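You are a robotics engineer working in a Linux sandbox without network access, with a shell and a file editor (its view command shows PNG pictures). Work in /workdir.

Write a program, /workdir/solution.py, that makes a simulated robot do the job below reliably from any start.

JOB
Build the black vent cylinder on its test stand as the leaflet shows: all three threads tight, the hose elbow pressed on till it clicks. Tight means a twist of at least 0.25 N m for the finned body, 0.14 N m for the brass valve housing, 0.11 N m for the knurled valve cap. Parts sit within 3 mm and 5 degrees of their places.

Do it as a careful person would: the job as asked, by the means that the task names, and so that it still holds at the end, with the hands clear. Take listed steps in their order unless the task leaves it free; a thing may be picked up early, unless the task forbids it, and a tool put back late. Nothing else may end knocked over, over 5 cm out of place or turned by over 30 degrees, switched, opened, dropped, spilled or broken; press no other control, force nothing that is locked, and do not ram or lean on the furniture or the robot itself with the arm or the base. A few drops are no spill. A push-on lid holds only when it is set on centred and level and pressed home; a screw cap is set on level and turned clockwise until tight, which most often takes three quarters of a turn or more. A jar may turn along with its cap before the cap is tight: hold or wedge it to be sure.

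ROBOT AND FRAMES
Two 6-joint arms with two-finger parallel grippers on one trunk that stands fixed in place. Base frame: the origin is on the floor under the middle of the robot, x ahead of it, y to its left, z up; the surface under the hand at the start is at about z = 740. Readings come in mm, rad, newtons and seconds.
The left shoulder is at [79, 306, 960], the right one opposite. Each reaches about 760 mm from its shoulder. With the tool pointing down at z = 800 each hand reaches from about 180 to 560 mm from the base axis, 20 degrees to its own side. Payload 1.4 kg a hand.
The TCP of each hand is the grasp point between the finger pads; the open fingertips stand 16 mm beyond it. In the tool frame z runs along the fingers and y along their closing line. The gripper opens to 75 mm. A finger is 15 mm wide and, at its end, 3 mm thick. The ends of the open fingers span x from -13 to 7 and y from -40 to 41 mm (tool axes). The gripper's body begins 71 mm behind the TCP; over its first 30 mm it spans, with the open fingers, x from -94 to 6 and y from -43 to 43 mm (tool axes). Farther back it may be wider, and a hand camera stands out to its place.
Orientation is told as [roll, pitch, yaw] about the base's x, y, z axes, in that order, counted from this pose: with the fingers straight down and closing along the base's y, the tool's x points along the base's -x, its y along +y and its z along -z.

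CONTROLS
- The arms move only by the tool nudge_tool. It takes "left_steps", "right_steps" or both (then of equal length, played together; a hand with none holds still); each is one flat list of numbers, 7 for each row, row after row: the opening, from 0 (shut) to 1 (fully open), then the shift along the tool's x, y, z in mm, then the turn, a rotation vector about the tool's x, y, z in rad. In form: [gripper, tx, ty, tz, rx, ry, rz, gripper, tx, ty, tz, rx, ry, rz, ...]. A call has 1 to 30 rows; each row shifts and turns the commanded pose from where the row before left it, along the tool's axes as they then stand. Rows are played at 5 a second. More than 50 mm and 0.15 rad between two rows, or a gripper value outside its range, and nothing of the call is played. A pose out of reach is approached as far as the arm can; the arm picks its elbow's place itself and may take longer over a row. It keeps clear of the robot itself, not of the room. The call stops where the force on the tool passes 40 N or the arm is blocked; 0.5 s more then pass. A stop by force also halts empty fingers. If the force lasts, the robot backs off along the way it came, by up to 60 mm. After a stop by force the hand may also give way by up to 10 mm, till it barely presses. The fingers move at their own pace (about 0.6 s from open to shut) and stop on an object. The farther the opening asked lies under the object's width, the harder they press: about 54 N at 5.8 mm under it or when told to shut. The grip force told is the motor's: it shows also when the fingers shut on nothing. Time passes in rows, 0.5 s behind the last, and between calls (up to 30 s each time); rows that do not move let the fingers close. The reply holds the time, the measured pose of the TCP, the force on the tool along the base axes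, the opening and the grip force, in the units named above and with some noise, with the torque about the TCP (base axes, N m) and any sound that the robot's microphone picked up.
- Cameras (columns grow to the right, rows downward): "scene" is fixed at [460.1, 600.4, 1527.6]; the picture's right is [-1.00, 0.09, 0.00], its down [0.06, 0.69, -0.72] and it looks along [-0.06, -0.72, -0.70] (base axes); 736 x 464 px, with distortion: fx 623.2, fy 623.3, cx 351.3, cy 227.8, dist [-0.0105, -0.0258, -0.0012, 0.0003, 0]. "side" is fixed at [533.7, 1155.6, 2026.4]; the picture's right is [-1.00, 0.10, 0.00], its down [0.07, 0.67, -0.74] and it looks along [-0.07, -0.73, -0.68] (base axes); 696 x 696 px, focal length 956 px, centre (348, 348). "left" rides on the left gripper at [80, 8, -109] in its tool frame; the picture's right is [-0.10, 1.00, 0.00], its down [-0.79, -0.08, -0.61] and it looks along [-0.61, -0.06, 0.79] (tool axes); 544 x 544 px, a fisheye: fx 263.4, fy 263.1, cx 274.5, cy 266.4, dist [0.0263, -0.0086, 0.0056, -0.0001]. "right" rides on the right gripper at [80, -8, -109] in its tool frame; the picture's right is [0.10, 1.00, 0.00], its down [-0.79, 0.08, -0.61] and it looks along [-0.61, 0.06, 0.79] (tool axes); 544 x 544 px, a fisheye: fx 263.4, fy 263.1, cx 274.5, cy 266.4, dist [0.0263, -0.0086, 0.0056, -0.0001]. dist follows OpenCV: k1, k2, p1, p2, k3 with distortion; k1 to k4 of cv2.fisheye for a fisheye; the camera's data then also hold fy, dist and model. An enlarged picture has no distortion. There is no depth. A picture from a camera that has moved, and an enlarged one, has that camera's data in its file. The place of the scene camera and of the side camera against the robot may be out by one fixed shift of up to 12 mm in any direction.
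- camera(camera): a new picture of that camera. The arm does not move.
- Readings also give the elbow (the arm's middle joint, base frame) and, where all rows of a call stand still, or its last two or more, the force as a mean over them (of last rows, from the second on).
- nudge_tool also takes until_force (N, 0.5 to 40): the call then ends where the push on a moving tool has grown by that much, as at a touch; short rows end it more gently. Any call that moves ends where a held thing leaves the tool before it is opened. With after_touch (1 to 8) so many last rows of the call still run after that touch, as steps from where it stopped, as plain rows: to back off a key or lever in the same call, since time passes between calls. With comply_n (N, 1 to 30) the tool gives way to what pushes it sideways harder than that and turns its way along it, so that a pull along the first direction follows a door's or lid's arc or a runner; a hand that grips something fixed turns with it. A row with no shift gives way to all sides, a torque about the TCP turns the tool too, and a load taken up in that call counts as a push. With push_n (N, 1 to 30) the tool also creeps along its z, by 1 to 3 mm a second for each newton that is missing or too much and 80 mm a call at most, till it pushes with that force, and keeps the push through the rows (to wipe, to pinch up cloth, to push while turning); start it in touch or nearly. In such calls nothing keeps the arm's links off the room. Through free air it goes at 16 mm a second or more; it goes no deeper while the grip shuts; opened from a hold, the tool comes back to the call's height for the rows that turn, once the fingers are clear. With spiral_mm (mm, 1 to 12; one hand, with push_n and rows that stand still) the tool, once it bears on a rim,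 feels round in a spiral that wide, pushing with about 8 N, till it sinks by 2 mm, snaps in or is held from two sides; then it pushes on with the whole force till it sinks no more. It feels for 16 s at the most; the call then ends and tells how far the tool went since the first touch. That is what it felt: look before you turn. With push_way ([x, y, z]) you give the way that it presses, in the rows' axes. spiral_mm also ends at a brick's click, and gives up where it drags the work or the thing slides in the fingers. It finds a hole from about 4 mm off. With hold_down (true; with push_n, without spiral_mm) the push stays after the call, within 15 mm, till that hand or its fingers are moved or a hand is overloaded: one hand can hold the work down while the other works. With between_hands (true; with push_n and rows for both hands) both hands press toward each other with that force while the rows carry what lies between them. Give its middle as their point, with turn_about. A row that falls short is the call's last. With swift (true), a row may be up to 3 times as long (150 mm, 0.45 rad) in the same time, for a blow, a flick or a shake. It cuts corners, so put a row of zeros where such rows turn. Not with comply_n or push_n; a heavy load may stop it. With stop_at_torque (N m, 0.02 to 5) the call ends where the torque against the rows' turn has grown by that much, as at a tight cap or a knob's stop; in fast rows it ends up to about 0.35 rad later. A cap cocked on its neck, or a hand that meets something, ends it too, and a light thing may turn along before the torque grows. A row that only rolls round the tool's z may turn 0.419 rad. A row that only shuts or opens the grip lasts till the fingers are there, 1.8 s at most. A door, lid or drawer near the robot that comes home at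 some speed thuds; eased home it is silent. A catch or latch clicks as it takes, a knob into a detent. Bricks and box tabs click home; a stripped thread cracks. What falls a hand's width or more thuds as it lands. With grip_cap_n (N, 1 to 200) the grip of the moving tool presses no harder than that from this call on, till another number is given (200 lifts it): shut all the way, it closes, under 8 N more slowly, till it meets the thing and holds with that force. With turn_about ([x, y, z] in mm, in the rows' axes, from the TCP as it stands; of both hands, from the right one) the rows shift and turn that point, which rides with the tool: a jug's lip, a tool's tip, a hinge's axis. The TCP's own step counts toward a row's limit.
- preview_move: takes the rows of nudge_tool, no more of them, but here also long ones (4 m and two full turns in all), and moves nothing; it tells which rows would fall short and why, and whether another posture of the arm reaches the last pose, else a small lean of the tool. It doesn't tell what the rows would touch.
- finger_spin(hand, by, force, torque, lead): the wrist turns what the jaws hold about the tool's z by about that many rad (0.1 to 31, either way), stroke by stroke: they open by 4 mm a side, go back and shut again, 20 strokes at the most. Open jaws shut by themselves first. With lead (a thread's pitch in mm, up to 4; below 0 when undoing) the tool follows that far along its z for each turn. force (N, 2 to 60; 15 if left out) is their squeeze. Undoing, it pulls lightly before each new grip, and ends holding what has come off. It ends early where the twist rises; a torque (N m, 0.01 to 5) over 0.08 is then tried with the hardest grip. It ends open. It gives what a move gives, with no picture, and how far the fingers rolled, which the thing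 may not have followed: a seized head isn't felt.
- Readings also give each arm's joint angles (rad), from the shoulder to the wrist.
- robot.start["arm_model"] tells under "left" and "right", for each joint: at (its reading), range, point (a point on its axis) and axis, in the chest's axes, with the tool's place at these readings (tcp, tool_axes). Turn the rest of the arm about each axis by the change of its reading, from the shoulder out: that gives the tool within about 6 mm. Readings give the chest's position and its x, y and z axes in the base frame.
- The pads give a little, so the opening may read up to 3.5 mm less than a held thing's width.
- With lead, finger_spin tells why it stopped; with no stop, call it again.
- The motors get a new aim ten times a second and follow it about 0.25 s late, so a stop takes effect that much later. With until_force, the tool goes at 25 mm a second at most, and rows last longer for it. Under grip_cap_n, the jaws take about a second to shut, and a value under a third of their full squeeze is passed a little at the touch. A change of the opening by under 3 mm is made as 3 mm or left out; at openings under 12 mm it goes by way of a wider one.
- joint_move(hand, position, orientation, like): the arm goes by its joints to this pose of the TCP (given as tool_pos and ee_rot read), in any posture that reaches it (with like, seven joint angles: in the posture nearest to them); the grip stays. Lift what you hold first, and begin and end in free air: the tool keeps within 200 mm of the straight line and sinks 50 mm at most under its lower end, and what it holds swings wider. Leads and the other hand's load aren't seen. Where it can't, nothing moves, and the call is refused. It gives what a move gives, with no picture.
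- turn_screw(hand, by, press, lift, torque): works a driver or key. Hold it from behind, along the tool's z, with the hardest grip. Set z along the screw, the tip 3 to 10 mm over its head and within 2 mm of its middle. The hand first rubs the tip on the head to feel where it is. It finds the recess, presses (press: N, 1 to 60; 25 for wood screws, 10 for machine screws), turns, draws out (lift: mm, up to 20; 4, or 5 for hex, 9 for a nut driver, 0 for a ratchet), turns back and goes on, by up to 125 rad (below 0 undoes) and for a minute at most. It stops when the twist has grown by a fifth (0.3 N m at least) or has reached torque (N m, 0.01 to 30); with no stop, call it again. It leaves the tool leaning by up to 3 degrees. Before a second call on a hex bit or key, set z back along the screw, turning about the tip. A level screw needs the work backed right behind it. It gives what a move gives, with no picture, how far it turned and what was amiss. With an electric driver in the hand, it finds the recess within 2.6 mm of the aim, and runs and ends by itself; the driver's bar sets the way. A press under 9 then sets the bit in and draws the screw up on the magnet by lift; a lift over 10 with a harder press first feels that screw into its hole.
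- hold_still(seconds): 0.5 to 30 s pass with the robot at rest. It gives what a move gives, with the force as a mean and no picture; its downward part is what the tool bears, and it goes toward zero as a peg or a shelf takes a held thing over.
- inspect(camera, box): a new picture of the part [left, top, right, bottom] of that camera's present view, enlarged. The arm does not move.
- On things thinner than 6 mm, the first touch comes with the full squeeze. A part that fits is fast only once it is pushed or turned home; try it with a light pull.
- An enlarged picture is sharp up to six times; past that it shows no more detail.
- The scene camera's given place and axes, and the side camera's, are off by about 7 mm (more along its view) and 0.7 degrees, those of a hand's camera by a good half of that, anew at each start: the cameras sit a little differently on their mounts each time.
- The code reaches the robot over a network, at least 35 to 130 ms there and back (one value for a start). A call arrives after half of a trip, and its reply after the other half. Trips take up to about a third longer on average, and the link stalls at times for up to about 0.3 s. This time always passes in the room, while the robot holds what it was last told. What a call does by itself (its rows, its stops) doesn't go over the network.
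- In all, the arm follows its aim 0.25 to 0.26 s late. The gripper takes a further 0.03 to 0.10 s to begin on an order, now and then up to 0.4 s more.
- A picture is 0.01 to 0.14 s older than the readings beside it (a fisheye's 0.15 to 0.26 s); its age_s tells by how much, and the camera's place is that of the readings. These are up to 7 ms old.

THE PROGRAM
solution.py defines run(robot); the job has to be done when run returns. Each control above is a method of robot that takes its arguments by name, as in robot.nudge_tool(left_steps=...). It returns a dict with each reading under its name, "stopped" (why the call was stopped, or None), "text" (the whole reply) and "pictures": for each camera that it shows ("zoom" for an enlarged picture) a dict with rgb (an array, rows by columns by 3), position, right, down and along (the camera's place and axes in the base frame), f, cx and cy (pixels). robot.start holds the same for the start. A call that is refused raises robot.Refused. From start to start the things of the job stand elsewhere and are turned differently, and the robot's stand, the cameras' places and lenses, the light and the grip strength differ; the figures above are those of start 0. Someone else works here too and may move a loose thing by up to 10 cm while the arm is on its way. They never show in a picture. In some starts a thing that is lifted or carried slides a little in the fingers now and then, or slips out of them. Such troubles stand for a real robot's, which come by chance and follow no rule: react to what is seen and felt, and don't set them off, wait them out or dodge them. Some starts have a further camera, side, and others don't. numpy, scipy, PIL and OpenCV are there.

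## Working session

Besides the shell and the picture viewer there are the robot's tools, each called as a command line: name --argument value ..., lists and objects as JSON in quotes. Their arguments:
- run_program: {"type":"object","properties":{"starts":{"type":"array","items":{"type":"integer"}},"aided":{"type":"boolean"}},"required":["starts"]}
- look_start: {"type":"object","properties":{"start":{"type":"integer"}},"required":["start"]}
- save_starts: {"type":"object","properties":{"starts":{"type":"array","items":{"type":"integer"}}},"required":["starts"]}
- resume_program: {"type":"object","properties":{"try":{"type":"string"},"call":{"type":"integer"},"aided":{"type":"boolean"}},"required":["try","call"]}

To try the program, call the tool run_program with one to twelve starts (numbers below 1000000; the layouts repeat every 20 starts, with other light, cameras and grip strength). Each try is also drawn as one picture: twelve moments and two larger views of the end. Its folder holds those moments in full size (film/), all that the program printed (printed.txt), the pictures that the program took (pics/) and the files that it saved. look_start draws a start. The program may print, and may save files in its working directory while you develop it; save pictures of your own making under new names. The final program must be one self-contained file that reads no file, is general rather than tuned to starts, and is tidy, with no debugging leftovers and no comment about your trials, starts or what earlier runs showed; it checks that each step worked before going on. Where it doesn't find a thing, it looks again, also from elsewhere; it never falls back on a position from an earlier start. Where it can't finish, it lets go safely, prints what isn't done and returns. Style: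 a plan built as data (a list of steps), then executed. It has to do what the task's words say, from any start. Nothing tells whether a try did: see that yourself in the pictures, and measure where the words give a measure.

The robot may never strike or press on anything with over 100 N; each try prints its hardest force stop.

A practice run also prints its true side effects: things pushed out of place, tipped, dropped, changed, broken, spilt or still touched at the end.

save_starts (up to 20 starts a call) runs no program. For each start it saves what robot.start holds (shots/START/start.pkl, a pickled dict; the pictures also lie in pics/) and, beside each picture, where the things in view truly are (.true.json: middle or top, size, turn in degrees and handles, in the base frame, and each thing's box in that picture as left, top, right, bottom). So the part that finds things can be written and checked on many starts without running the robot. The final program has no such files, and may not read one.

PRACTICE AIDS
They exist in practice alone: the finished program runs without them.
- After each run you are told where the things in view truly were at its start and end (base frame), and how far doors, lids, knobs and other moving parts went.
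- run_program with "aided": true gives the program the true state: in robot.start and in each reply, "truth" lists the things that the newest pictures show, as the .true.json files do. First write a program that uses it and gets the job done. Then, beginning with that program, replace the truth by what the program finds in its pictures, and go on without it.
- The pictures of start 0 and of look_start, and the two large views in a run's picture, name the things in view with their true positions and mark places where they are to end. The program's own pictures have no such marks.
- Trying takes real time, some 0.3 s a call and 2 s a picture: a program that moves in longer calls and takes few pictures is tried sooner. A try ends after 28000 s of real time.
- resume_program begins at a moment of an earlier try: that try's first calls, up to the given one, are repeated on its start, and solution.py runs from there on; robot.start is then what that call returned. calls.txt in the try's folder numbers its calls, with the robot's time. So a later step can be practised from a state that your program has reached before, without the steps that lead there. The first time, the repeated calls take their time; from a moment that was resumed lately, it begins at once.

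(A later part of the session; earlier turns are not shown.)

```bash
cd /workdir; cat src/p7_skills.py src/p8_handling.py
```

```text
# ------------------------------------------------------------------------------------------------------- survey

LOOKOUTS = [(.1, 260, .55), (.7, 240, .5), (-.45, 280, .6), (.2, 400, .7), (.3, 240, .3)]
EXERCISES = [(330, 960, 0, .25), (340, 940, .9, .3), (380, 950, -.9, .4), (450, 950, 0, .9), (260, 930, .3, .1)]


def lookout(arm, outward, reach, lean, inward=0.):
    yaw = arm.side * outward
    return hand_pose(arm.base.place() + reach * heading(yaw) + 85 * UP, yaw - arm.side * inward, lean)


def park(cell, station=LOOKOUTS[0]):
    homes = {arm: lookout(arm, *station) for arm in cell.arms}
    for arm in sorted(cell.arms, key=lambda arm: not arm.route(arm.solve(homes[arm]), 22)):
        if np.linalg.norm(homes[arm] - arm.goal) > 15:
            arm.travel(homes[arm])


def locate(cell, *names):
    """Finds the things that are not known, from one pair of lookouts after another."""
    for station, least in zip(LOOKOUTS + LOOKOUTS[:1], (.72, .68, .64, .58, .52, 0)):
        missing = [cell.things[name] for name in names if not cell.things[name].known]
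        if not missing:
            return
        park(cell, station)
        for thing in missing:
            fallen = cell.surveyed or station != LOOKOUTS[0]
            cell.find(thing, TILES, thing.kind.postures(fallen), least)
    for name in names:
        if not cell.things[name].known:
            raise Trouble(f"the {name} is nowhere to be seen")


def exercise(arm):
    """Looks at the nearest things in several postures. Tells whether they showed where they were expected."""
    cell, home, results = arm.cell, arm.goal, []
    marks = sorted(cell.others(cell.things["leaflet"]), key=lambda thing: arm.reach(thing.place()))[:4]
    facing = np.clip(arm.side * np.mean([arm.facing(thing.place()) for thing in marks]), -.7, .5) * arm.side
    for reach, height, turn, lean in EXERCISES:
        place = arm.base.place() * FLAT + reach * heading(facing - .2 * turn) + UP * height
        arm.travel(hand_pose(place, facing + turn, lean))
        results += [cell.sight(thing, arm.camera) for thing in marks]
    arm.travel(home)
    return sum(map(bool, results)) > 4 + 4 * results.count(0)


def calibrate(cell):
    """Learns where the hands and the cameras truly are."""
    for _ in range(3):
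        for frame in cell.kalman.frames:
            frame.loosen(frame.spread / 3)
        for thing in cell.others():
            thing.loosen(4 * ON_TABLE)
            thing.unsettle(.03)
            cell.look(thing)
        if all([exercise(arm) for arm in cell.arms]):
            return


def barb_way(cell):
    """The way in which the leaflet has the barb point: to the right of one who faces the stand's label."""
    stand, evidence = cell.stand, 0
    for side, camera in itertools.product((-1, 1), cell.cameras):
        face = np.array([[(x, 49.7 * side, z) for x in np.linspace(-28, 28, 80)] for z in (8, 9, 10, 11)])
        squareness = side * unit(apply(inv(stand.pose()), camera.place()) - face[0, 40])[1]
        points = apply(inv(camera.pose()) @ stand.pose(), face)
        pixels = camera.lens.project(points[0])
        if squareness > .2 and camera.lens.inside(pixels).all() and not cell.screens(camera, points[0], stand):
            cell.rest()
            view = cell.zoom(camera, pixels, 15)
            grey = view.sample(view.project(points), .7).mean(2)
            print_contrast = np.median(np.abs(grey[:, 2:] - grey[:, :-2])) / grey.mean()
            evidence += side * squareness * np.clip(print_contrast / .03 - 1, -1, 1)
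    cell.label_hint = cell.label_hint / 2 - evidence * stand.pose()[:3, 0]
    return stand.pose()[:3, 0] * (1 if stand.pose()[:3, 0] @ cell.label_hint > 0 else -1)


def survey(cell):
    locate(cell, "washer", "board", "stand", "body", "sleeve")
    leaflet = cell.things["leaflet"]
    cell.find(leaflet, [tile for tile in TILES if tile[0] > 700],
              [spun(pose(), spin - TURN / 4) for spin in leaflet.kind.spins(1.1)])
    calibrate(cell)
    locate(cell, "cap", "housing", "elbow", "poppet", "spring")
    barb_way(cell)
    cell.fixtures.append(Block(cell.things["washer"].pose(), 26, 28, at=-UP * KINDS["washer"].lift))
    outlines = np.vstack([apply(thing.pose(), thing.kind.shape.points) for thing in cell.others()])
    cell.bounds = ConvexHull(outlines[:, :2]).equations


def take_stock(cell):
    """Makes sure of where the stand and the loose parts are, since someone may have moved one."""
    park(cell)
    for thing in [cell.stand, *cell.loose()]:
        thing.loosen(ON_TABLE)
        results = []
        for camera in sorted(cell.cameras, key=lambda camera: np.linalg.norm(camera.place() - thing.place())):
            if not any(results):
                results.append(cell.sight(thing, camera))
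        thing.known = any(results) or 0 not in results
    locate(cell, *(name for name, kind in KINDS.items() if kind.hold))


# -------------------------------------------------------------------------------------- taking and setting down

HOVER = 25.


@dataclass
class Grasp:
    arm: Arm
    hold: Hold
    T: np.ndarray    # the hand's pose in the thing's frame


def grasps(kind, T):
    """Yields (effort, hold, hand poses in the thing's frame) for each lean at which a thing at T may be taken."""
    holds = [hold for hold in (kind.hold, kind.across) if hold]
    if upright(T) or kind.height < kind.radius:
        for hold, lean in itertools.product(holds, np.r_[.1:.6:.1, .6:1.02:.05]):
            low = max(hold.low, TABLE - 1 - T[2, 3])
            yield (abs(lean - .3) + lean * (low - hold.low) + .4 * (hold is kind.across), hold,
                   [grasp_pose(hold.centre * FLAT + UP * low, yaw, lean) for yaw in hold.yaws])
        return
    pinch, floor = apply(T, holds[-1].centre), max(apply(T, kind.shape.points)[:, 2].min(), TABLE) - .5
    for lean, skew, end in itertools.product(np.r_[-.6:.6:.2, .6:1.02:.1], (-.3, -.15, 0, .15, .3), (0, TURN / 2)):
        G = grasp_pose(pinch * FLAT + UP * floor, bearing(T[:3, 2]) + end + skew, lean)
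        yield abs(lean + .2) + 6 * abs(skew), holds[-1], [inv(T) @ raised(G, max((pinch - apply(G, PINCH))[2], 0))]


def snatches(kind, T):
    """Like grasps, for a fallen thing that lies too far or too awkwardly for any of those."""
    points = apply(T, kind.shape.points)
    for yaw, (depth, under) in itertools.product(ALL_ROUND, ((2, 2), (8, 2), (2, 10), (8, 10), (kind.height / 2, 10))):
        ahead, aside, height = (points @ rot(UP * yaw)).T
        near = aside[ahead < ahead.min() + depth + 10]
        if np.ptp(near) < WIDEST - 8 and depth < .6 * np.ptp(ahead):
            low = rot(UP * yaw) @ (ahead.min() + depth, near.min() + np.ptp(near) / 2,
                                   max(height.mean() - under, height.min(), TABLE))
            yield (10 / depth + 5 / under, Snatch(kind.hold.low, np.ptp(near), kind.hold.squeeze / 3),
                   [inv(T) @ grasp_pose(low, yaw, lean) for lean in (.2, .5, .7, .85, .92, .96, 1.)])


def best_spin(arm, thing, grasp, places, spins):
    """(effort, spin) for the turn about its axis in which a thing is best brought to places in that grasp."""
    cell = arm.cell
    stack = [block for part in cell.stack for block in part.kind.blocks(raised(part.pose(), -22))]
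    gap = arm.clearance(cell.blocks(thing, *cell.stack) + stack, thing.hold.opening, dip=15)
    return min((arm.effort(gap, *(spun(T, spin) @ grasp for T in places)), spin) for spin in spins)


def best_grasp(arms, thing, T, places=(), spins=(0,), shifts=(), ways=grasps):
    """The grasp that best suits a thing at T, at places and at shifts; None if there is none."""
    options = []
    shifts = [shift + UP * rise for shift in (0, *shifts) for rise in (0, thing.kind.headroom + HOVER)]
    blocks = [block for block in arms[0].cell.blocks(thing) if block.distance(T[:3, 3]) > 2]
    for arm, (toll, hold, choices) in itertools.product(arms, ways(thing.kind, T)):
        gap = arm.clearance(blocks, hold.opening, dip=15)
        efforts = toll + np.array([arm.effort(gap, *(pose(at) @ G for at in shifts)) + 6 * abs(G[2, 1])
                                   + arm.misgivings(G) for G in T @ choices])
        for k in np.argsort(efforts)[:1 if len(spins) > 1 else None]:
            if np.isfinite(efforts[k]):
                options.append((efforts[k] + best_spin(arm, thing, choices[k], places, spins)[0],
                                Grasp(arm, hold, choices[k])))
    effort, grasp = min(options, key=lambda option: option[0], default=(np.inf, None))
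    return grasp if np.isfinite(effort) else None


def close_on(thing, grasp):
    """Comes down round a thing and shuts the fingers on it."""
    arm, hold, cell = grasp.arm, grasp.hold, grasp.arm.cell
    arm.failed_grasps.append(thing.pose() @ grasp.T)
    arm.grip(hold.opening)
    arm.travel(raised(thing.pose() @ grasp.T, thing.kind.headroom + HOVER))
    arm.retreat = arm.goal
    for height, tolerance in ((thing.kind.headroom + 8, 2.5), (4, 2.), (0, 1.)):
        thing.loosen(.5 * ON_TABLE)
        if not cell.sight(thing, arm.camera) and cell.look(thing) == 0:
            thing.known = False
            raise Trouble(f"the {thing.name} is no longer where it was")
        arm.settle(raised(thing.pose() @ grasp.T, height), tolerance)
    arm.grip(0, hold.squeeze)
    if not hold.fits(arm.width):
        thing.known = False
        raise Trouble(f"the fingers missed the {thing.name}")
    arm.failed_grasps.pop()


def follow_load(arm):
    """Looks how the held thing sits in the fingers by now. Tells whether it showed."""
    thing = arm.held
    if not thing.hold.fits(arm.width):
        raise Trouble(f"the {thing.name} has left the fingers")
    for slide in (1, 4, 10):
        saved = arm.cell.kalman.save()
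        pivot = np.r_[np.cross((0, 1, 0), thing.T[:3, 3] - PINCH), 0, 1, 0]
        thing.loosen(slide * np.array([.3, .03, .4, .002, 0, .002]), slide * .008 * pivot)
        thing.unsettle(.02 * slide)
        seen = arm.cell.look(thing)
        if seen != 0:
            return seen
        arm.cell.kalman.restore(saved)
    return 0


def pick(thing, grasp):
    close_on(thing, grasp)
    arm, thing.hold, thing.taken_from = grasp.arm, grasp.hold, thing.pose()
    doubt, T = 1 if upright(thing.pose()) else 3, inv(arm.hand.pose()) @ thing.pose()
    thing.put(arm.hand, thing.hold.settled(T), doubt * np.array([1, .25, 1, .006, .015, .006]), spin=.12)
    arm.held = thing
    arm.glide(raised(arm.goal, 45))
    arm.retreat = None
    follow_load(arm)


def let_go(arm, parent, T, spread):
    """Leaves the held thing at T in a parent frame and lifts the hand off it."""
    thing = arm.held
    arm.follow([arm.solve(arm.goal)], force=-UP * thing.kind.weight)
    arm.held = None
    arm.grip(thing.hold.opening)
    thing.put(parent, T, spread, spin=.1)
    arm.glide(raised(arm.goal, thing.kind.headroom + HOVER))
    arm.retreat = None


def tip_lift(thing):
    """How far the fingertips reach below the foot of a held thing."""
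    return max(0, -apply(inv(thing.T), FINGERTIP)[:, 2].min())


def set_down(arm, T, spins):
    cell, thing = arm.cell, arm.held
    lift = tip_lift(thing)
    T = spun(T, best_spin(arm, thing, inv(thing.T), [raised(T, lift), raised(T, 45)], spins)[1])
    arm.travel(raised(T, 45) @ inv(thing.T))
    arm.retreat = arm.goal
    for height in (20, 5):
        follow_load(arm)
        arm.settle(raised(T, lift + height) @ inv(thing.T), 1.5)
    arm.glide(raised(T, lift - 3) @ inv(thing.T), pace=3)
    let_go(arm, None, T, (3, 3, 0, 0, 0, 0 if upright(T) else .2))
    cell.look(thing)


def on_table(cell, points, margin):
    """Which points lie among the things as they were found, where the table is sure to be."""
    return (points[:, :2] @ cell.bounds[:, :2].T + cell.bounds[:, 2]).max(1) < margin


def free_places(cell, thing, T, avoid, arms):
    """Poses like T for a thing on the table, the best first: away from other things and from the points to avoid."""
    kind = thing.kind
    spots = np.array([(x, y, TABLE) for x in range(220, 660, 20) for y in range(-560, 561, 20)])
    spots = spots[on_table(cell, spots, 20)]
    room = np.min([block.distance(spots + 10 * UP) for block in cell.blocks(thing)]
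                  + [cdist(spots, avoid).min(1) - 85 - .3 * kind.height], 0)
    room -= kind.extent if upright(T) else np.hypot(kind.extent, kind.height / 2)
    stretch = np.max([np.abs(arm.reach(spots) - 380) for arm in arms], 0)
    chosen = []
    for k in np.argsort(np.maximum(stretch, 70) - 3 * np.minimum(room, 50) - .3 * np.minimum(room, 120)):
        if room[k] > 12 and len(chosen) < 6 and all(np.linalg.norm(spots[k] - spot) > 60 for spot in chosen):
            chosen.append(spots[k])
    foot = apply(T, UP * kind.height / 2) * FLAT + UP * apply(T, kind.shape.points)[:, 2].min()
    return [pose(spot - foot) @ T for spot in chosen]


def put_back(arm):
    """Sets the held thing on a free place of the table: upright if the grasp allows, or else as it was taken."""
    cell, thing = arm.cell, arm.held
    ways = [(np.eye(4), ALL_ROUND), *((swung(thing.taken_from, np.zeros(3), turn), [0]) for turn in ALL_ROUND[::3])]
    for posture, spins in ways:
        for T in free_places(cell, thing, posture, [cell.stand.place()], [arm]):
            if np.isfinite(best_spin(arm, thing, inv(thing.T), [raised(T, tip_lift(thing)), raised(T, 45)], spins)[0]):
                return set_down(arm, T, spins)
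    raise Trouble(f"there is no place for the {thing.name}")


def set_aside(cell, thing, avoid, arms, suits=None):
    """Puts a thing on a free place of the table; suits, if given, tells which of its poses there would do."""
    turns, spins = (ALL_ROUND[::4], [0]) if suits or not upright(thing.pose()) else ([0], ALL_ROUND)
    ways = grasps if upright(thing.pose()) or best_grasp(cell.arms, thing, thing.pose()) else snatches
    for place, turn in itertools.product(free_places(cell, thing, levelled(thing.pose()), avoid, arms), turns):
        T = swung(place, apply(place, UP * thing.kind.height / 2), turn)
        if not suits or suits(T):
            places = [raised(T, thing.kind.lift / 3), raised(T, 45)]
            grasp = best_grasp(cell.arms, thing, thing.pose(), places, spins, ways=ways)
            if grasp:
                pick(thing, grasp)
                set_down(grasp.arm, T, spins)
                return take_stock(cell)
    raise Trouble(f"no hand can move the {thing.name}")


def fetch(cell, thing, places, spins):
    """Picks a thing up so that it can be brought to the places, with a new grip on the way if need be."""
    def suits(T):
        return best_grasp(cell.arms, thing, T, places, spins)

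    if not suits(thing.pose()):
        for other in sorted(cell.loose(), key=lambda other: np.linalg.norm(other.place() - thing.place()))[1:3]:
            if np.linalg.norm(other.place() - thing.place()) < 140 and not best_grasp(cell.arms, thing, thing.pose()):
                set_aside(cell, other, [cell.stand.place(), thing.place()], [cell.nearest_arm(other)])
    if not suits(thing.pose()):
        set_aside(cell, thing, [cell.stand.place()], cell.arms, suits)
    grasp = suits(thing.pose())
    if not grasp:
        raise Trouble(f"no hand can bring the {thing.name} to the stand")
    pick(thing, grasp)
    return grasp.arm


# ---------------------------------------------------------------------------------------------- siting the stand

def site_costs(cell, points):
    """How badly each point would serve as the place of the stand, for one hand that turns and one that holds."""
    fixed = cell.blocks(cell.stand, *(thing for thing in cell.loose() if not thing.kind.lift))
    costs = []
    for turner in cell.arms:
        near, far = turner.reach(points), turner.other.reach(points)
        back = unit((turner.other.base.place() - points) * FLAT)
        room = np.max([np.min([block.distance(points + 155 * back @ rot(UP * turn) + 22 * UP) for block in fixed], 0)
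                       for turn in (-.4, 0, .4)], 0)
        excess = [1.5 * (near - 420), 9 * (near - 500), 2 * (330 - near), far - 560, 9 * (far - 650), 2 * (460 - far),
                  8 * (45 - room)]
        costs.append(np.maximum(excess, 0).sum(0))
    return np.min(costs, 0)


def way_to_site(cell):
    """The way along which to slide the stand to a good place, and the parts that stand in that way."""
    start = cell.stand.place()
    shifts = np.array([(x, y, 0) for x in range(-400, 201, 10) for y in range(-400, 401, 10)])
    shifts = shifts[on_table(cell, start + shifts, 5)]
    origin = np.abs(shifts).sum(1).argmin()
    pairs = KDTree(shifts).query_pairs(15, output_type="ndarray")
    a, b = np.vstack([pairs, pairs[:, ::-1]]).T
    weights = .4 * np.linalg.norm(shifts[a] - shifts[b], axis=1) + 50 * (a == origin)
    footprint, zones = Block(raised(cell.stand.pose(), -200), 700, 0, (60, 50)), {}
    for thing in cell.others(cell.stand):
        points = apply(thing.pose(), thing.kind.shape.points[::len(thing.kind.shape.points) // 70])
        gaps = footprint.distance(points - shifts[:, None]).min(1)
        margin = 13 + .3 * min(thing.kind.height, 130)
        zone = zones[thing] = gaps < min(margin, gaps[origin] - 1)
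        movable = thing in cell.loose() and not thing.kind.lift
        weights += (110 if movable else 1e5) * (zone[b] & ~zone[a]) + np.clip(margin + 10 - gaps[b], 0, 10) / 10
    lengths, before = dijkstra(csr_matrix((weights, (a, b)), 2 * [len(shifts)]), indices=origin,
                               return_predecessors=True)
    way = [np.argmin(lengths + site_costs(cell, start + shifts))]
    while way[0] != origin:
        way.insert(0, before[way[0]])
    return start + shifts[way], [thing for thing, zone in zones.items() if zone[way].any()]


def slide_stand(cell, way):
    """Draws the stand along by its pipe, bearing part of its weight."""
    stand = cell.stand
    grasp = best_grasp(cell.arms, stand, stand.pose(), shifts=way[::-4] - way[0])
    if not grasp and len(way) > 4:
        return slide_stand(cell, way[:len(way) * 2 // 3])
    if not grasp:
        raise Trouble("no hand can take hold of the stand")
    arm = grasp.arm
    close_on(stand, grasp)
    grip, anchor, pull = arm.goal, apply(arm.hand.pose(), PINCH), 3.
    for lift in (1.5, 3, 4.5, 6, 7, 8):
        arm.glide(grip, force=lift * UP)
    for point in way[::-2][::-1]:
        for _ in range(12):
            direction = unit((point - stand.place()) * FLAT + 1e-9)
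            arm.glide(pose(point - way[0]) @ grip, pace=7, force=8 * UP + pull * direction)
            shift = (apply(arm.hand.pose(), PINCH) - anchor) * FLAT
            stand.T, anchor = pose(shift) @ stand.T, anchor + shift
            stand.loosen((2, 2, 0, 0, 0, .02))
            lag = (point - stand.place()) @ direction
            pull = np.clip(pull + .12 * lag, 0, 16)
            arm.retreat = raised(arm.hand.pose(), stand.kind.headroom + HOVER)
            if lag < 8:
                break
        else:
            raise Trouble("the stand does not slide")
    arm.withdraw()


def site_stand(cell):
    for _ in range(10):
        take_stock(cell)
        way, blockers = way_to_site(cell)
        if len(way) < 3:
            return
        for thing in sorted(blockers, key=lambda thing: -thing.kind.height):
            set_aside(cell, thing, way, [cell.nearest_arm(thing)])
        if not blockers:
            slide_stand(cell, way)
    raise Trouble("the stand does not come to a good place")
```

```bash
cd /workdir; cat dev/lg.sh dev/ramps.py dev/build.sh dev/stub.py; cat tmp/stub_041.py; ls dev runs | head -120
```

```text
# usage: lg.sh run from to [exclude-regex]
awk -v a=$2 -v b=$3 '$1>=a && $1<=b' /workdir/runs/$1/log.txt | grep -vE "${4:- see .* ok |settle|grip |OFF}" | sed -E 's/ +/ /g; s/np.float64//g; s/\[ /[/g; s/; the commanded.*//; s/([0-9]\.[0-9]{2})[0-9]+/\1/g' | cut -c1-170
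import re,sys,glob
for d in sorted(glob.glob('/workdir/runs/'+sys.argv[1]+'*')):
    seq={};cur=None;tq=False
    for l in open(d+'/log.txt'):
        m=re.search(r'>> screw (\w+)',l)
        if m: cur=seq.setdefault(m[1],[]);cur.append('>>')
        if 'torque grew' in l and 'TEXT' not in l: tq=True
        m=re.search(r'< turn (-?[\d.]+) z ([\d.]+) tw (-?[\d.]+) Mz (-?[\d.]+) (-?[\d.]+)',l)
        if m: cur.append('%s%.0f:%.0f/%.0f'%('!' if tq else '',100*float(m[1]),100*float(m[3]),-100*float(m[5])));tq=False
        if '< regrip' in l: cur.append('|')
    for k,v in seq.items():
        if len(sys.argv)<3 or k==sys.argv[2]: print(d[14:],k[:4],' '.join(v[-int(sys.argv[3]) if len(sys.argv)>3 else -12:]))
cd /workdir; cat src/p*.py > dev/main.py
import sys;sys.path.insert(0,'/workdir/dev')
from debug import *
N=['sleeve','washer','body','housing','poppet','spring','cap','elbow']
def run(robot):
    s=int(os.getcwd().split('start')[-1]);S['cap']=2200
    play(robot)
import sys;sys.path.insert(0,'/workdir/dev')
from debug import *
def run(robot):
    s=int(os.getcwd().split('start')[-1]);S['cap']=2100
    drops={118:dict(sleeve='top',washer='lift',body='lift',housing='top',poppet='top'),105:dict(housing='travel',poppet='travel',spring='travel',cap='travel',elbow='top')}.get(s)
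    if drops: chaos(drops)
    play(robot)
dev:
__pycache__
batch.py
batch2.py
build.sh
debug.py
dims.py
e1.py
e2.py
ed.py
finds.sh
kin.py
last.sh
leaf.py
lg.sh
main.py
mont.py
offcal.py
plan.py
quick.py
ramps.py
rect.py
rect2.py
shapes.py
snap.py
stub.py
t1.py
t10.py
t11.py
t12.py
t13.py
t14.py
t15.py
t16.py
t17.py
t18.py
t19.py
t2.py
t20.py
t21.py
t22.py
t23.py
t24.py
t25.py
t26.py
t3.py
t4.py
t5.py
t6.py
t7.py
t8.py
t9.py
top.py
vis.py

runs:
002_start0
003_start0
004_start0
004_start7
004_start9
005_start7
006_start7
007_start7
008_start7
009_start7
010_start7
011_start20
011_start21
011_start22
011_start23
011_start24
011_start25
011_start26
011_start27
011_start28
011_start29
012_start7
013_start7
014_start7
015_start7
016_start7
017_start7
018_start7
019_start7
020_start7
021_start7
022_start7
023_start1
023_start10
023_start5
024_start7
025_start20
025_start26
026_start20
026_start31
026_start32
026_start33
026_start34
026_start35
026_start38
026_start39
027_start31
027_start33
028_start7
029_start7
030_start0
030_start18
030_start3
030_start7
031_start18
032_start18
033_start3
034_start1
034_start11
034_start15
034_start18
034_start2
034_start3
034_start4
```

```bash
cd /workdir; for s in 47 61 68 76; do echo == $s; grep -c "torque" runs/043_start$s/*.txt; done; ls runs/043_start61
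```

```text
== 47
runs/043_start47/calls.txt:0
runs/043_start47/log.txt:183
runs/043_start47/printed.txt:0
== 61
runs/043_start61/calls.txt:0
runs/043_start61/log.txt:3
runs/043_start61/printed.txt:0
== 68
runs/043_start68/calls.txt:0
runs/043_start68/log.txt:3
runs/043_start68/printed.txt:0
== 76
runs/043_start76/calls.txt:0
runs/043_start76/log.txt:8
runs/043_start76/printed.txt:0
calls.txt
film
film.png
log.txt
pics
printed.txt
s0005_washer_scene_ok.jpg
s0006_washer_side_ok.jpg
s0007_washer_left_ok.jpg
s0008_washer_right_ok.jpg
s0009_board_scene_ok.jpg
s0010_board_side_ok.jpg
s0011_board_left_ok.jpg
s0012_board_right_ok.jpg
s0013_stand_scene_ok.jpg
s0014_stand_side_ok.jpg
s0015_stand_left_ok.jpg
s0016_stand_right_ok.jpg
s0017_body_scene_ok.jpg
s0018_body_side_ok.jpg
s0019_body_left_ok.jpg
s0020_body_right_ok.jpg
s0021_sleeve_scene_ok.jpg
s0022_sleeve_side_ok.jpg
s0023_sleeve_left_ok.jpg
s0024_sleeve_right_ok.jpg
s0025_leaflet_scene_ok.jpg
s0026_leaflet_side_ok.jpg
s0027_leaflet_left_ok.jpg
s0028_leaflet_right_ok.jpg
s0029_washer_scene_ok.jpg
s0030_washer_side_ok.jpg
s0031_washer_left_ok.jpg
s0032_washer_right_ok.jpg
s0033_board_scene_ok.jpg
s0034_board_side_ok.jpg
s0035_board_left_ok.jpg
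s0036_board_right_ok.jpg
s0037_stand_scene_ok.jpg
s0038_stand_side_ok.jpg
s0039_stand_left_ok.jpg
s0040_stand_right_ok.jpg
s0041_body_scene_ok.jpg
s0042_body_side_ok.jpg
s0043_body_left_ok.jpg
s0044_body_right_ok.jpg
s0045_sleeve_scene_ok.jpg
s0046_sleeve_side_ok.jpg
s0047_sleeve_left_ok.jpg
s0048_sleeve_right_ok.jpg
s0049_leaflet_scene_ok.jpg
s0050_leaflet_side_ok.jpg
s0051_leaflet_left_ok.jpg
s0052_leaflet_right_ok.jpg
s0055_sleeve_left_ok.jpg
s0056_stand_left_ok.jpg
s0057_washer_left_ok.jpg
s0058_board_left_ok.jpg
s0061_sleeve_left_ok.jpg
s0062_stand_left_ok.jpg
s0063_washer_left_ok.jpg
s0064_board_left_ok.jpg
s0067_sleeve_left_ok.jpg
s0068_stand_left_ok.jpg
s0069_washer_left_ok.jpg
s0070_board_left_ok.jpg
s0073_sleeve_left_ok.jpg
s0074_stand_left_ok.jpg
s0075_washer_left_ok.jpg
s0076_board_left_ok.jpg
s0079_sleeve_left_ok.jpg
s0080_stand_left_ok.jpg
s0081_washer_left_ok.jpg
s0082_board_left_ok.jpg
s0086_board_right_ok.jpg
s0087_stand_right_ok.jpg
s0088_sleeve_right_NO.jpg
s0089_body_right_ok.jpg
s0092_board_right_ok.jpg
s0093_stand_right_ok.jpg
s0094_sleeve_right_ok.jpg
s0095_body_right_ok.jpg
s0098_board_right_ok.jpg
s0099_stand_right_ok.jpg
s0100_sleeve_right_ok.jpg
s0101_body_right_ok.jpg
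s0104_stand_right_ok.jpg
s0105_sleeve_right_ok.jpg
s0106_body_right_ok.jpg
s0109_board_right_ok.jpg
s0110_stand_right_ok.jpg
s0111_sleeve_right_ok.jpg
s0128_cap_scene_ok.jpg
s0129_cap_side_ok.jpg
s0130_cap_right_ok.jpg
s0131_housing_scene_ok.jpg
s0132_housing_side_ok.jpg
s0133_housing_left_ok.jpg
s0134_housing_right_ok.jpg
s0135_elbow_scene_ok.jpg
s0136_elbow_side_ok.jpg
s0137_elbow_right_ok.jpg
s0138_poppet_scene_ok.jpg
s0139_poppet_side_ok.jpg
s0140_poppet_right_ok.jpg
s0141_spring_scene_ok.jpg
s0142_spring_side_ok.jpg
s0143_spring_left_ok.jpg
s0144_spring_right_ok.jpg
s0148_stand_right_ok.jpg
s0149_washer_left_ok.jpg
s0150_body_right_ok.jpg
s0151_sleeve_left_ok.jpg
s0152_cap_right_ok.jpg
s0153_housing_left_ok.jpg
s0154_elbow_right_ok.jpg
s0155_poppet_right_ok.jpg
s0156_spring_right_ok.jpg
s0157_stand_right_ok.jpg
s0158_washer_left_ok.jpg
s0159_body_right_ok.jpg
s0160_sleeve_left_ok.jpg
s0161_cap_right_ok.jpg
s0162_housing_left_ok.jpg
s0163_elbow_right_ok.jpg
s0164_poppet_right_ok.jpg
s0165_spring_right_ok.jpg
s0169_sleeve_right_ok.jpg
s0174_sleeve_right_ok.jpg
s0177_sleeve_right_ok.jpg
s0188_sleeve_scene_ok.jpg
s0189_sleeve_side_ok.jpg
s0190_sleeve_left_ok.jpg
s0191_sleeve_right_ok.jpg
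s0195_stand_scene_ok.jpg
s0196_stand_side_ok.jpg
s0197_stand_left_ok.jpg
s0198_stand_right_ok.jpg
s0199_sleeve_scene_ok.jpg
s0200_sleeve_side_ok.jpg
s0201_sleeve_left_ok.jpg
s0202_sleeve_right_ok.jpg
s0209_stand_scene_ok.jpg
s0210_stand_side_ok.jpg
s0211_stand_left_ok.jpg
s0212_stand_right_ok.jpg
s0213_sleeve_scene_ok.jpg
s0214_sleeve_side_ok.jpg
s0215_sleeve_left_ok.jpg
s0216_sleeve_right_ok.jpg
s0225_stand_scene_ok.jpg
s0226_stand_side_ok.jpg
s0227_stand_left_ok.jpg
s0228_stand_right_ok.jpg
s0229_sleeve_scene_ok.jpg
s0230_sleeve_side_ok.jpg
s0231_sleeve_left_ok.jpg
s0232_sleeve_right_ok.jpg
s0249_stand_scene_ok.jpg
s0250_stand_side_ok.jpg
s0251_stand_left_ok.jpg
s0252_stand_right_ok.jpg
s0253_sleeve_scene_ok.jpg
s0254_sleeve_left_ok.jpg
s0255_sleeve_right_ok.jpg
s0260_stand_scene_ok.jpg
s0261_stand_side_ok.jpg
s0262_stand_left_ok.jpg
s0263_stand_right_ok.jpg
s0264_sleeve_scene_ok.jpg
s0265_sleeve_side_ok.jpg
s0266_sleeve_left_ok.jpg
s0267_sleeve_right_ok.jpg
s0271_stand_right_ok.jpg
s0272_washer_left_ok.jpg
s0273_body_right_ok.jpg
s0274_cap_right_ok.jpg
s0275_housing_left_ok.jpg
s0276_elbow_right_ok.jpg
s0277_poppet_right_ok.jpg
s0278_spring_right_ok.jpg
s0282_washer_left_ok.jpg
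s0286_washer_left_ok.jpg
s0289_washer_left_ok.jpg
s0296_washer_side_ok.jpg
s0297_washer_left_ok.jpg
s0298_washer_right_ok.jpg
s0303_sleeve_scene_ok.jpg
s0304_sleeve_side_ok.jpg
s0305_sleeve_left_ok.jpg
s0306_sleeve_right_ok.jpg
s0307_washer_side_ok.jpg
s0308_washer_left_ok.jpg
s0309_washer_right_ok.jpg
s0318_sleeve_scene_ok.jpg
s0319_sleeve_side_ok.jpg
s0320_sleeve_left_ok.jpg
s0321_sleeve_right_ok.jpg
s0322_washer_side_ok.jpg
s0323_washer_left_ok.jpg
s0324_washer_right_ok.jpg
s0327_sleeve_scene_ok.jpg
s0328_sleeve_side_ok.jpg
s0329_sleeve_left_ok.jpg
s0330_sleeve_right_ok.jpg
s0331_washer_side_ok.jpg
s0332_washer_left_ok.jpg
s0333_washer_right_ok.jpg
s0342_sleeve_scene_ok.jpg
s0343_sleeve_side_ok.jpg
s0344_sleeve_left_ok.jpg
s0345_sleeve_right_ok.jpg
s0346_washer_side_ok.jpg
s0347_washer_left_ok.jpg
s0348_washer_right_ok.jpg
s0353_sleeve_scene_ok.jpg
s0354_sleeve_side_ok.jpg
s0355_sleeve_left_ok.jpg
s0356_sleeve_right_ok.jpg
s0357_washer_side_ok.jpg
s0358_washer_left_ok.jpg
s0359_washer_right_ok.jpg
s0363_stand_right_ok.jpg
s0364_body_right_ok.jpg
s0365_cap_right_ok.jpg
s0366_housing_left_ok.jpg
s0367_elbow_right_ok.jpg
s0368_poppet_right_ok.jpg
s0369_spring_right_ok.jpg
s0372_body_right_ok.jpg
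s0376_body_right_ok.jpg
s0379_body_right_ok.jpg
s0386_body_scene_ok.jpg
s0387_body_side_ok.jpg
s0388_body_left_ok.jpg
s0389_body_right_ok.jpg
s0394_sleeve_scene_ok.jpg
s0395_sleeve_side_ok.jpg
s0396_sleeve_left_ok.jpg
s0397_sleeve_right_ok.jpg
s0398_body_scene_ok.jpg
s0399_body_side_ok.jpg
s0400_body_left_ok.jpg
s0401_body_right_ok.jpg
s0410_sleeve_scene_ok.jpg
s0411_sleeve_side_ok.jpg
s0412_sleeve_left_ok.jpg
s0413_sleeve_right_ok.jpg
s0414_body_scene_ok.jpg
s0415_body_side_ok.jpg
s0416_body_left_ok.jpg
s0417_body_right_ok.jpg
s0421_sleeve_scene_ok.jpg
s0422_sleeve_side_ok.jpg
s0423_sleeve_left_ok.jpg
s0424_sleeve_right_ok.jpg
s0425_body_scene_ok.jpg
s0426_body_side_ok.jpg
s0427_body_left_ok.jpg
s0428_body_right_ok.jpg
s0433_sleeve_scene_ok.jpg
s0434_sleeve_side_ok.jpg
s0435_sleeve_left_ok.jpg
s0436_sleeve_right_ok.jpg
s0437_body_scene_ok.jpg
s0438_body_side_ok.jpg
s0439_body_left_ok.jpg
s0440_body_right_ok.jpg
s0446_sleeve_scene_ok.jpg
s0447_sleeve_side_ok.jpg
s0448_sleeve_left_ok.jpg
s0449_sleeve_right_ok.jpg
s0450_body_scene_ok.jpg
s0451_body_side_ok.jpg
s0452_body_left_ok.jpg
s0453_body_right_ok.jpg
s0457_stand_right_ok.jpg
s0458_cap_right_ok.jpg
s0459_housing_left_ok.jpg
s0460_elbow_right_ok.jpg
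s0461_poppet_right_ok.jpg
s0462_spring_right_ok.jpg
s0465_sleeve_scene_ok.jpg
s0466_sleeve_side_ok.jpg
s0467_sleeve_left_ok.jpg
s0468_sleeve_right_ok.jpg
s0478_body_scene_ok.jpg
s0479_body_side_ok.jpg
s0480_body_left_ok.jpg
s0481_body_right_ok.jpg
s0487_body_right_ok.jpg
s0497_body_right_ok.jpg
s0506_body_right_ok.jpg
s0514_body_right_ok.jpg
s0523_body_right_ok.jpg
s0531_body_right_ok.jpg
s0539_body_right_ok.jpg
s0548_body_right_ok.jpg
s0561_body_right_ok.jpg
s0574_body_right_ok.jpg
s0587_body_right_ok.jpg
s0611_sleeve_scene_ok.jpg
s0612_sleeve_side_ok.jpg
s0613_sleeve_left_ok.jpg
s0614_sleeve_right_ok.jpg
s0615_body_scene_ok.jpg
s0616_body_side_ok.jpg
s0617_body_left_ok.jpg
s0618_body_right_ok.jpg
s0622_stand_right_ok.jpg
s0623_cap_right_ok.jpg
s0624_housing_left_ok.jpg
s0625_elbow_right_ok.jpg
s0626_poppet_right_ok.jpg
s0627_spring_right_ok.jpg
s0631_housing_right_ok.jpg
s0635_housing_right_ok.jpg
s0638_housing_right_ok.jpg
s0647_housing_left_ok.jpg
s0648_housing_right_ok.jpg
s0653_body_scene_ok.jpg
s0654_body_side_ok.jpg
s0655_body_left_ok.jpg
s0656_body_right_ok.jpg
s0657_housing_scene_ok.jpg
s0658_housing_left_ok.jpg
s0659_housing_right_ok.jpg
s0664_body_scene_ok.jpg
s0665_body_side_ok.jpg
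s0666_body_left_ok.jpg
s0667_body_right_ok.jpg
s0668_housing_scene_ok.jpg
s0669_housing_left_ok.jpg
s0670_housing_right_ok.jpg
s0674_body_scene_ok.jpg
s0675_body_side_ok.jpg
s0676_body_left_ok.jpg
s0677_body_right_ok.jpg
s0678_housing_scene_ok.jpg
s0679_housing_left_ok.jpg
s0680_housing_right_ok.jpg
s0691_body_scene_ok.jpg
s0692_body_side_ok.jpg
s0693_body_left_ok.jpg
s0694_body_right_ok.jpg
s0695_housing_scene_ok.jpg
s0696_housing_right_ok.jpg
s0702_body_scene_ok.jpg
s0703_body_side_ok.jpg
s0704_body_left_ok.jpg
s0705_body_right_ok.jpg
s0706_housing_scene_ok.jpg
s0707_housing_side_ok.jpg
s0708_housing_left_ok.jpg
s0709_housing_right_ok.jpg
s0713_stand_right_ok.jpg
s0714_cap_right_ok.jpg
s0715_elbow_right_ok.jpg
s0716_poppet_right_ok.jpg
s0717_spring_right_ok.jpg
s0720_body_scene_ok.jpg
s0721_body_side_ok.jpg
s0722_body_left_ok.jpg
s0723_body_right_ok.jpg
s0733_housing_scene_ok.jpg
s0734_housing_side_ok.jpg
s0735_housing_right_ok.jpg
s0740_housing_right_ok.jpg
s0749_housing_right_ok.jpg
s0757_housing_right_ok.jpg
s0765_housing_right_ok.jpg
s0773_housing_right_ok.jpg
s0781_housing_right_ok.jpg
s0789_housing_right_ok.jpg
s0797_housing_right_ok.jpg
s0805_housing_right_ok.jpg
s0813_housing_right_ok.jpg
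s0821_housing_right_ok.jpg
s0831_housing_right_ok.jpg
s0840_housing_right_ok.jpg
s0848_housing_right_ok.jpg
s0858_housing_right_ok.jpg
s0868_housing_right_ok.jpg
s0878_housing_right_ok.jpg
s0888_housing_right_ok.jpg
s0905_body_scene_ok.jpg
s0906_body_side_ok.jpg
s0907_body_left_ok.jpg
s0908_body_right_ok.jpg
s0909_housing_scene_ok.jpg
s0910_housing_side_ok.jpg
s0911_housing_left_ok.jpg
s0912_housing_right_ok.jpg
s0916_stand_right_ok.jpg
s0917_cap_right_ok.jpg
s0918_elbow_right_ok.jpg
s0919_poppet_right_ok.jpg
s0920_spring_right_ok.jpg
s0924_poppet_right_ok.jpg
s0928_poppet_right_ok.jpg
s0931_poppet_right_ok.jpg
s0936_poppet_scene_ok.jpg
s0937_poppet_side_ok.jpg
s0938_poppet_right_ok.jpg
s0942_housing_scene_ok.jpg
s0943_housing_side_ok.jpg
s0944_housing_left_ok.jpg
s0945_housing_right_ok.jpg
s0946_poppet_scene_ok.jpg
s0947_poppet_side_ok.jpg
s0948_poppet_left_ok.jpg
s0949_poppet_right_ok.jpg
s0955_housing_scene_ok.jpg
s0956_housing_side_ok.jpg
s0957_housing_left_ok.jpg
s0958_housing_right_ok.jpg
s0959_poppet_scene_ok.jpg
s0960_poppet_side_ok.jpg
s0961_poppet_left_ok.jpg
s0962_poppet_right_ok.jpg
s0968_housing_scene_ok.jpg
s0969_housing_side_ok.jpg
s0970_housing_left_ok.jpg
s0971_housing_right_ok.jpg
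s0972_poppet_scene_ok.jpg
s0973_poppet_side_ok.jpg
s0974_poppet_left_ok.jpg
s0975_poppet_right_ok.jpg
s0992_housing_scene_ok.jpg
s0993_housing_side_ok.jpg
s0994_housing_left_ok.jpg
s0995_housing_right_ok.jpg
s1000_housing_scene_ok.jpg
s1001_housing_side_ok.jpg
s1002_housing_left_ok.jpg
s1003_housing_right_ok.jpg
s1004_poppet_scene_ok.jpg
s1005_poppet_side_ok.jpg
s1006_poppet_left_ok.jpg
s1007_poppet_right_ok.jpg
s1011_stand_right_ok.jpg
s1012_cap_right_ok.jpg
s1013_elbow_right_ok.jpg
s1014_spring_right_ok.jpg
s1018_spring_right_ok.jpg
s1022_spring_right_ok.jpg
s1025_spring_right_ok.jpg
s1030_spring_left_NO.jpg
s1031_spring_right_NO.jpg
s1032_spring_left_ok.jpg
s1033_spring_right_ok.jpg
s1037_poppet_scene_ok.jpg
s1038_poppet_side_ok.jpg
s1039_poppet_left_ok.jpg
s1040_poppet_right_ok.jpg
s1041_spring_scene_ok.jpg
s1042_spring_side_ok.jpg
s1043_spring_left_NO.jpg
s1044_spring_right_ok.jpg
s1049_poppet_scene_ok.jpg
s1050_poppet_side_ok.jpg
s1051_poppet_left_ok.jpg
s1052_poppet_right_ok.jpg
s1053_spring_scene_ok.jpg
s1054_spring_side_ok.jpg
s1055_spring_left_NO.jpg
s1056_spring_right_NO.jpg
s1062_poppet_left_ok.jpg
s1063_spring_scene_ok.jpg
s1064_spring_side_ok.jpg
s1065_spring_left_NO.jpg
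s1066_spring_right_NO.jpg
s1073_housing_scene_ok.jpg
s1074_housing_side_ok.jpg
s1075_housing_left_ok.jpg
s1076_housing_right_ok.jpg
s1077_spring_scene_ok.jpg
s1078_spring_right_NO.jpg
s1083_spring_scene_ok.jpg
s1084_spring_side_ok.jpg
s1085_spring_left_ok.jpg
s1086_spring_right_ok.jpg
s1090_stand_right_ok.jpg
s1091_cap_right_ok.jpg
s1092_elbow_right_ok.jpg
s1096_cap_right_ok.jpg
s1099_cap_right_ok.jpg
s1102_cap_right_ok.jpg
s1108_cap_scene_ok.jpg
s1109_cap_right_ok.jpg
s1113_housing_scene_ok.jpg
s1114_housing_side_ok.jpg
s1115_housing_left_ok.jpg
s1116_housing_right_ok.jpg
s1117_cap_scene_ok.jpg
s1118_cap_left_ok.jpg
s1119_cap_right_ok.jpg
s1125_housing_scene_ok.jpg
s1126_housing_side_ok.jpg
s1127_housing_left_ok.jpg
s1128_housing_right_ok.jpg
s1129_cap_scene_ok.jpg
s1130_cap_left_ok.jpg
s1131_cap_right_ok.jpg
s1134_housing_scene_ok.jpg
s1135_housing_side_ok.jpg
s1136_housing_left_ok.jpg
s1137_housing_right_ok.jpg
s1138_cap_scene_ok.jpg
s1139_cap_left_ok.jpg
s1140_cap_right_ok.jpg
s1143_housing_scene_ok.jpg
s1144_housing_side_ok.jpg
s1145_housing_left_ok.jpg
s1146_housing_right_ok.jpg
s1147_cap_scene_ok.jpg
s1148_cap_left_ok.jpg
s1149_cap_right_ok.jpg
s1154_housing_scene_ok.jpg
s1155_housing_side_ok.jpg
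s1156_housing_left_ok.jpg
s1157_housing_right_ok.jpg
s1158_cap_scene_ok.jpg
s1159_cap_left_ok.jpg
s1160_cap_right_ok.jpg
s1166_housing_scene_ok.jpg
s1167_housing_side_ok.jpg
s1168_housing_left_ok.jpg
s1169_housing_right_ok.jpg
s1170_cap_scene_ok.jpg
s1171_cap_side_ok.jpg
s1172_cap_left_ok.jpg
s1173_cap_right_ok.jpg
s1177_stand_right_ok.jpg
s1178_elbow_right_ok.jpg
s1181_body_scene_ok.jpg
s1182_body_side_ok.jpg
s1183_body_left_ok.jpg
s1184_body_right_ok.jpg
s1193_cap_scene_ok.jpg
s1194_cap_side_ok.jpg
s1195_cap_right_ok.jpg
s1200_cap_right_ok.jpg
s1209_cap_right_ok.jpg
s1217_cap_right_ok.jpg
s1226_cap_right_ok.jpg
s1234_cap_right_ok.jpg
s1246_cap_right_ok.jpg
s1255_cap_right_ok.jpg
s1263_cap_right_ok.jpg
s1279_cap_right_ok.jpg
s1293_cap_right_ok.jpg
s1307_cap_right_ok.jpg
s1329_housing_scene_ok.jpg
s1330_housing_side_ok.jpg
s1331_housing_left_ok.jpg
s1332_housing_right_ok.jpg
s1333_cap_scene_ok.jpg
s1334_cap_side_ok.jpg
s1335_cap_left_ok.jpg
s1336_cap_right_ok.jpg
s1340_stand_right_ok.jpg
s1341_elbow_right_ok.jpg
s1348_elbow_right_ok.jpg
s1351_elbow_right_ok.jpg
s1354_elbow_right_ok.jpg
s1360_elbow_right_ok.jpg
s1364_elbow_side_ok.jpg
s1365_elbow_left_ok.jpg
s1366_elbow_right_ok.jpg
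s1372_elbow_side_ok.jpg
s1373_elbow_left_ok.jpg
s1374_elbow_right_ok.jpg
s1381_elbow_scene_ok.jpg
s1382_elbow_side_ok.jpg
s1383_elbow_left_ok.jpg
s1384_elbow_right_ok.jpg
s1387_stand_right_ok.jpg
s1388_elbow_right_ok.jpg
s1391_elbow_right_ok.jpg
s1395_elbow_right_ok.jpg
s1398_elbow_right_ok.jpg
s1403_elbow_side_ok.jpg
s1404_elbow_left_ok.jpg
s1405_elbow_right_ok.jpg
s1409_cap_scene_ok.jpg
s1410_cap_side_ok.jpg
s1411_cap_left_ok.jpg
s1412_cap_right_ok.jpg
s1413_elbow_scene_ok.jpg
s1414_elbow_side_ok.jpg
s1415_elbow_left_ok.jpg
s1416_elbow_right_ok.jpg
s1421_cap_scene_ok.jpg
s1422_cap_side_ok.jpg
s1423_cap_left_ok.jpg
s1424_cap_right_ok.jpg
s1425_elbow_scene_ok.jpg
s1426_elbow_side_ok.jpg
s1427_elbow_left_ok.jpg
s1428_elbow_right_ok.jpg
s1436_cap_scene_ok.jpg
s1437_cap_side_ok.jpg
s1438_cap_left_ok.jpg
s1439_cap_right_ok.jpg
s1440_elbow_scene_ok.jpg
s1441_elbow_side_ok.jpg
s1442_elbow_left_ok.jpg
s1443_elbow_right_ok.jpg
s1447_cap_scene_ok.jpg
s1448_cap_side_ok.jpg
s1449_cap_left_ok.jpg
s1450_cap_right_ok.jpg
s1451_elbow_scene_ok.jpg
s1452_elbow_side_ok.jpg
s1453_elbow_left_ok.jpg
s1454_elbow_right_ok.jpg
s1459_cap_scene_ok.jpg
s1460_cap_side_ok.jpg
s1461_cap_left_ok.jpg
s1462_cap_right_ok.jpg
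s1463_elbow_scene_ok.jpg
s1464_elbow_side_ok.jpg
s1465_elbow_left_ok.jpg
s1466_elbow_right_ok.jpg
s1475_elbow_right_ok.jpg
s1479_elbow_right_ok.jpg
s1482_elbow_right_ok.jpg
s1487_elbow_right_ok.jpg
s1488_elbow_scene_ok.jpg
s1489_elbow_left_ok.jpg
s1490_elbow_right_ok.jpg
solution.py
step00_0.pkl
step01_147.pkl
step02_156.pkl
step03_267.pkl
step04_359.pkl
step05_618.pkl
step06_912.pkl
step07_1007.pkl
step08_1086.pkl
step09_1336.pkl
step10_1503.pkl
```

```bash
cd /workdir; for s in 61 68 76; do python dev/ramps.py 043_start$s; done | cut -c1-330; echo; grep -h -m3 -B3 -A3 "torque grew" runs/043_start61/log.txt | cut -c1-260 | head -30
```

```text
043_start61 body 30:50/35 | 7:32/21 7:29/22 7:4/11 !8:-17/4 !4:-28/-1 30:10/12 30:40/30 7:21/29 7:20/25 7:51/41
043_start61 hous 20:4/9 30:5/-3 30:-1/9 26:1/2 | 20:2/-8 30:4/-0 30:11/9 26:24/20 | 7:19/9 7:58/40
043_start61 cap | 20:-4/3 30:5/-0 30:3/-0 30:4/-2 30:5/-6 30:9/-5 10:11/1 | 7:5/12 30:25/20 7:45/32
043_start68 body 20:3/6 30:3/6 30:-1/9 30:4/7 30:2/12 30:0/12 !6:-21/-2 30:30/24 7:2/11 !15:-20/9 30:48/35 7:77/56
043_start68 hous 30:0/4 30:0/10 30:-1/3 30:-3/5 10:1/-0 | 20:4/7 30:0/1 30:-2/4 30:11/10 30:22/15 7:36/21
043_start68 cap 30:-1/5 30:-3/-0 30:1/6 30:-2/4 9:-1/9 | 20:6/-3 30:3/2 30:12/8 7:7/8 30:14/15 7:44/27
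043_start76 body 30:31/32 7:4/21 !15:-17/3 30:31/28 7:2/13 !16:-18/-1 !3:-28/2 !19:-10/12 !3:-24/-9 !4:-43/-20 30:21/20 7:54/42
043_start76 hous 30:-1/3 30:4/-3 30:-1/-1 30:0/3 30:1/-1 10:0/2 | 20:0/4 30:4/-0 30:18/11 7:23/13 7:46/36
043_start76 cap 30:4/-1 30:0/1 30:1/2 6:-2/-2 | 20:1/2 30:7/-3 30:4/1 30:6/3 30:19/5 7:20/11 7:47/31

 592   488   < turn 0.07 z 62.11 tw 0.29 Mz 0.36 -0.22 w 33.6 [ 0.2  0.5 -1.3  0.2  0.2  3.1]
 593   489    OFF right [ 1.3  4.9  9.1  1.1 -1.2  1.3] q [ 0.3  0.7  0.9  1.3 -0.2 -0.7] sag [ -6  10  -6   2   0 -10] F [9.3 3.7 6.8]
 593   489   < turn 0.07 z 62.11 tw 0.04 Mz 0.12 -0.11 w 33.1 [ 0.8  1.  -1.   0.3  0.2  1.5]
 594   490    ! stopped in row 3 (right hand): the torque grew by the amount asked; the commanded pose is now the measured one []
 594   490    TEXT stopped in row 3 (right hand): the torque grew by the amount asked; the commanded pose is now the measured one
 594   490   < turn 0.08 z 62.11 tw -0.17 Mz -0.10 -0.04 w 33.1 [0. 0. 0. 0. 0. 0.]
 595   491    ! stopped in row 3 (right hand): the torque grew by the amount asked; the commanded pose is now the measured one []
 595   491   < turn 0.04 z 62.11 tw -0.28 Mz -0.21 0.01 w 33.1 [0. 0. 0. 0. 0. 0.]
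 596   493    OFF right [ 2.6  4.7  8.7  1.  -1.3  2.5] q [ 0.3  0.7  1.   1.2 -0.1 -0.3] sag [ -6  10  -6   2   0 -10] F [2.4 1.  4.1]
 596   493   < turn 0.30 z 62.11 tw 0.10 Mz 0.17 -0.12 w 33.1 [ 1.6  0.7 -1.6  0.1  0.3  2.7]
```

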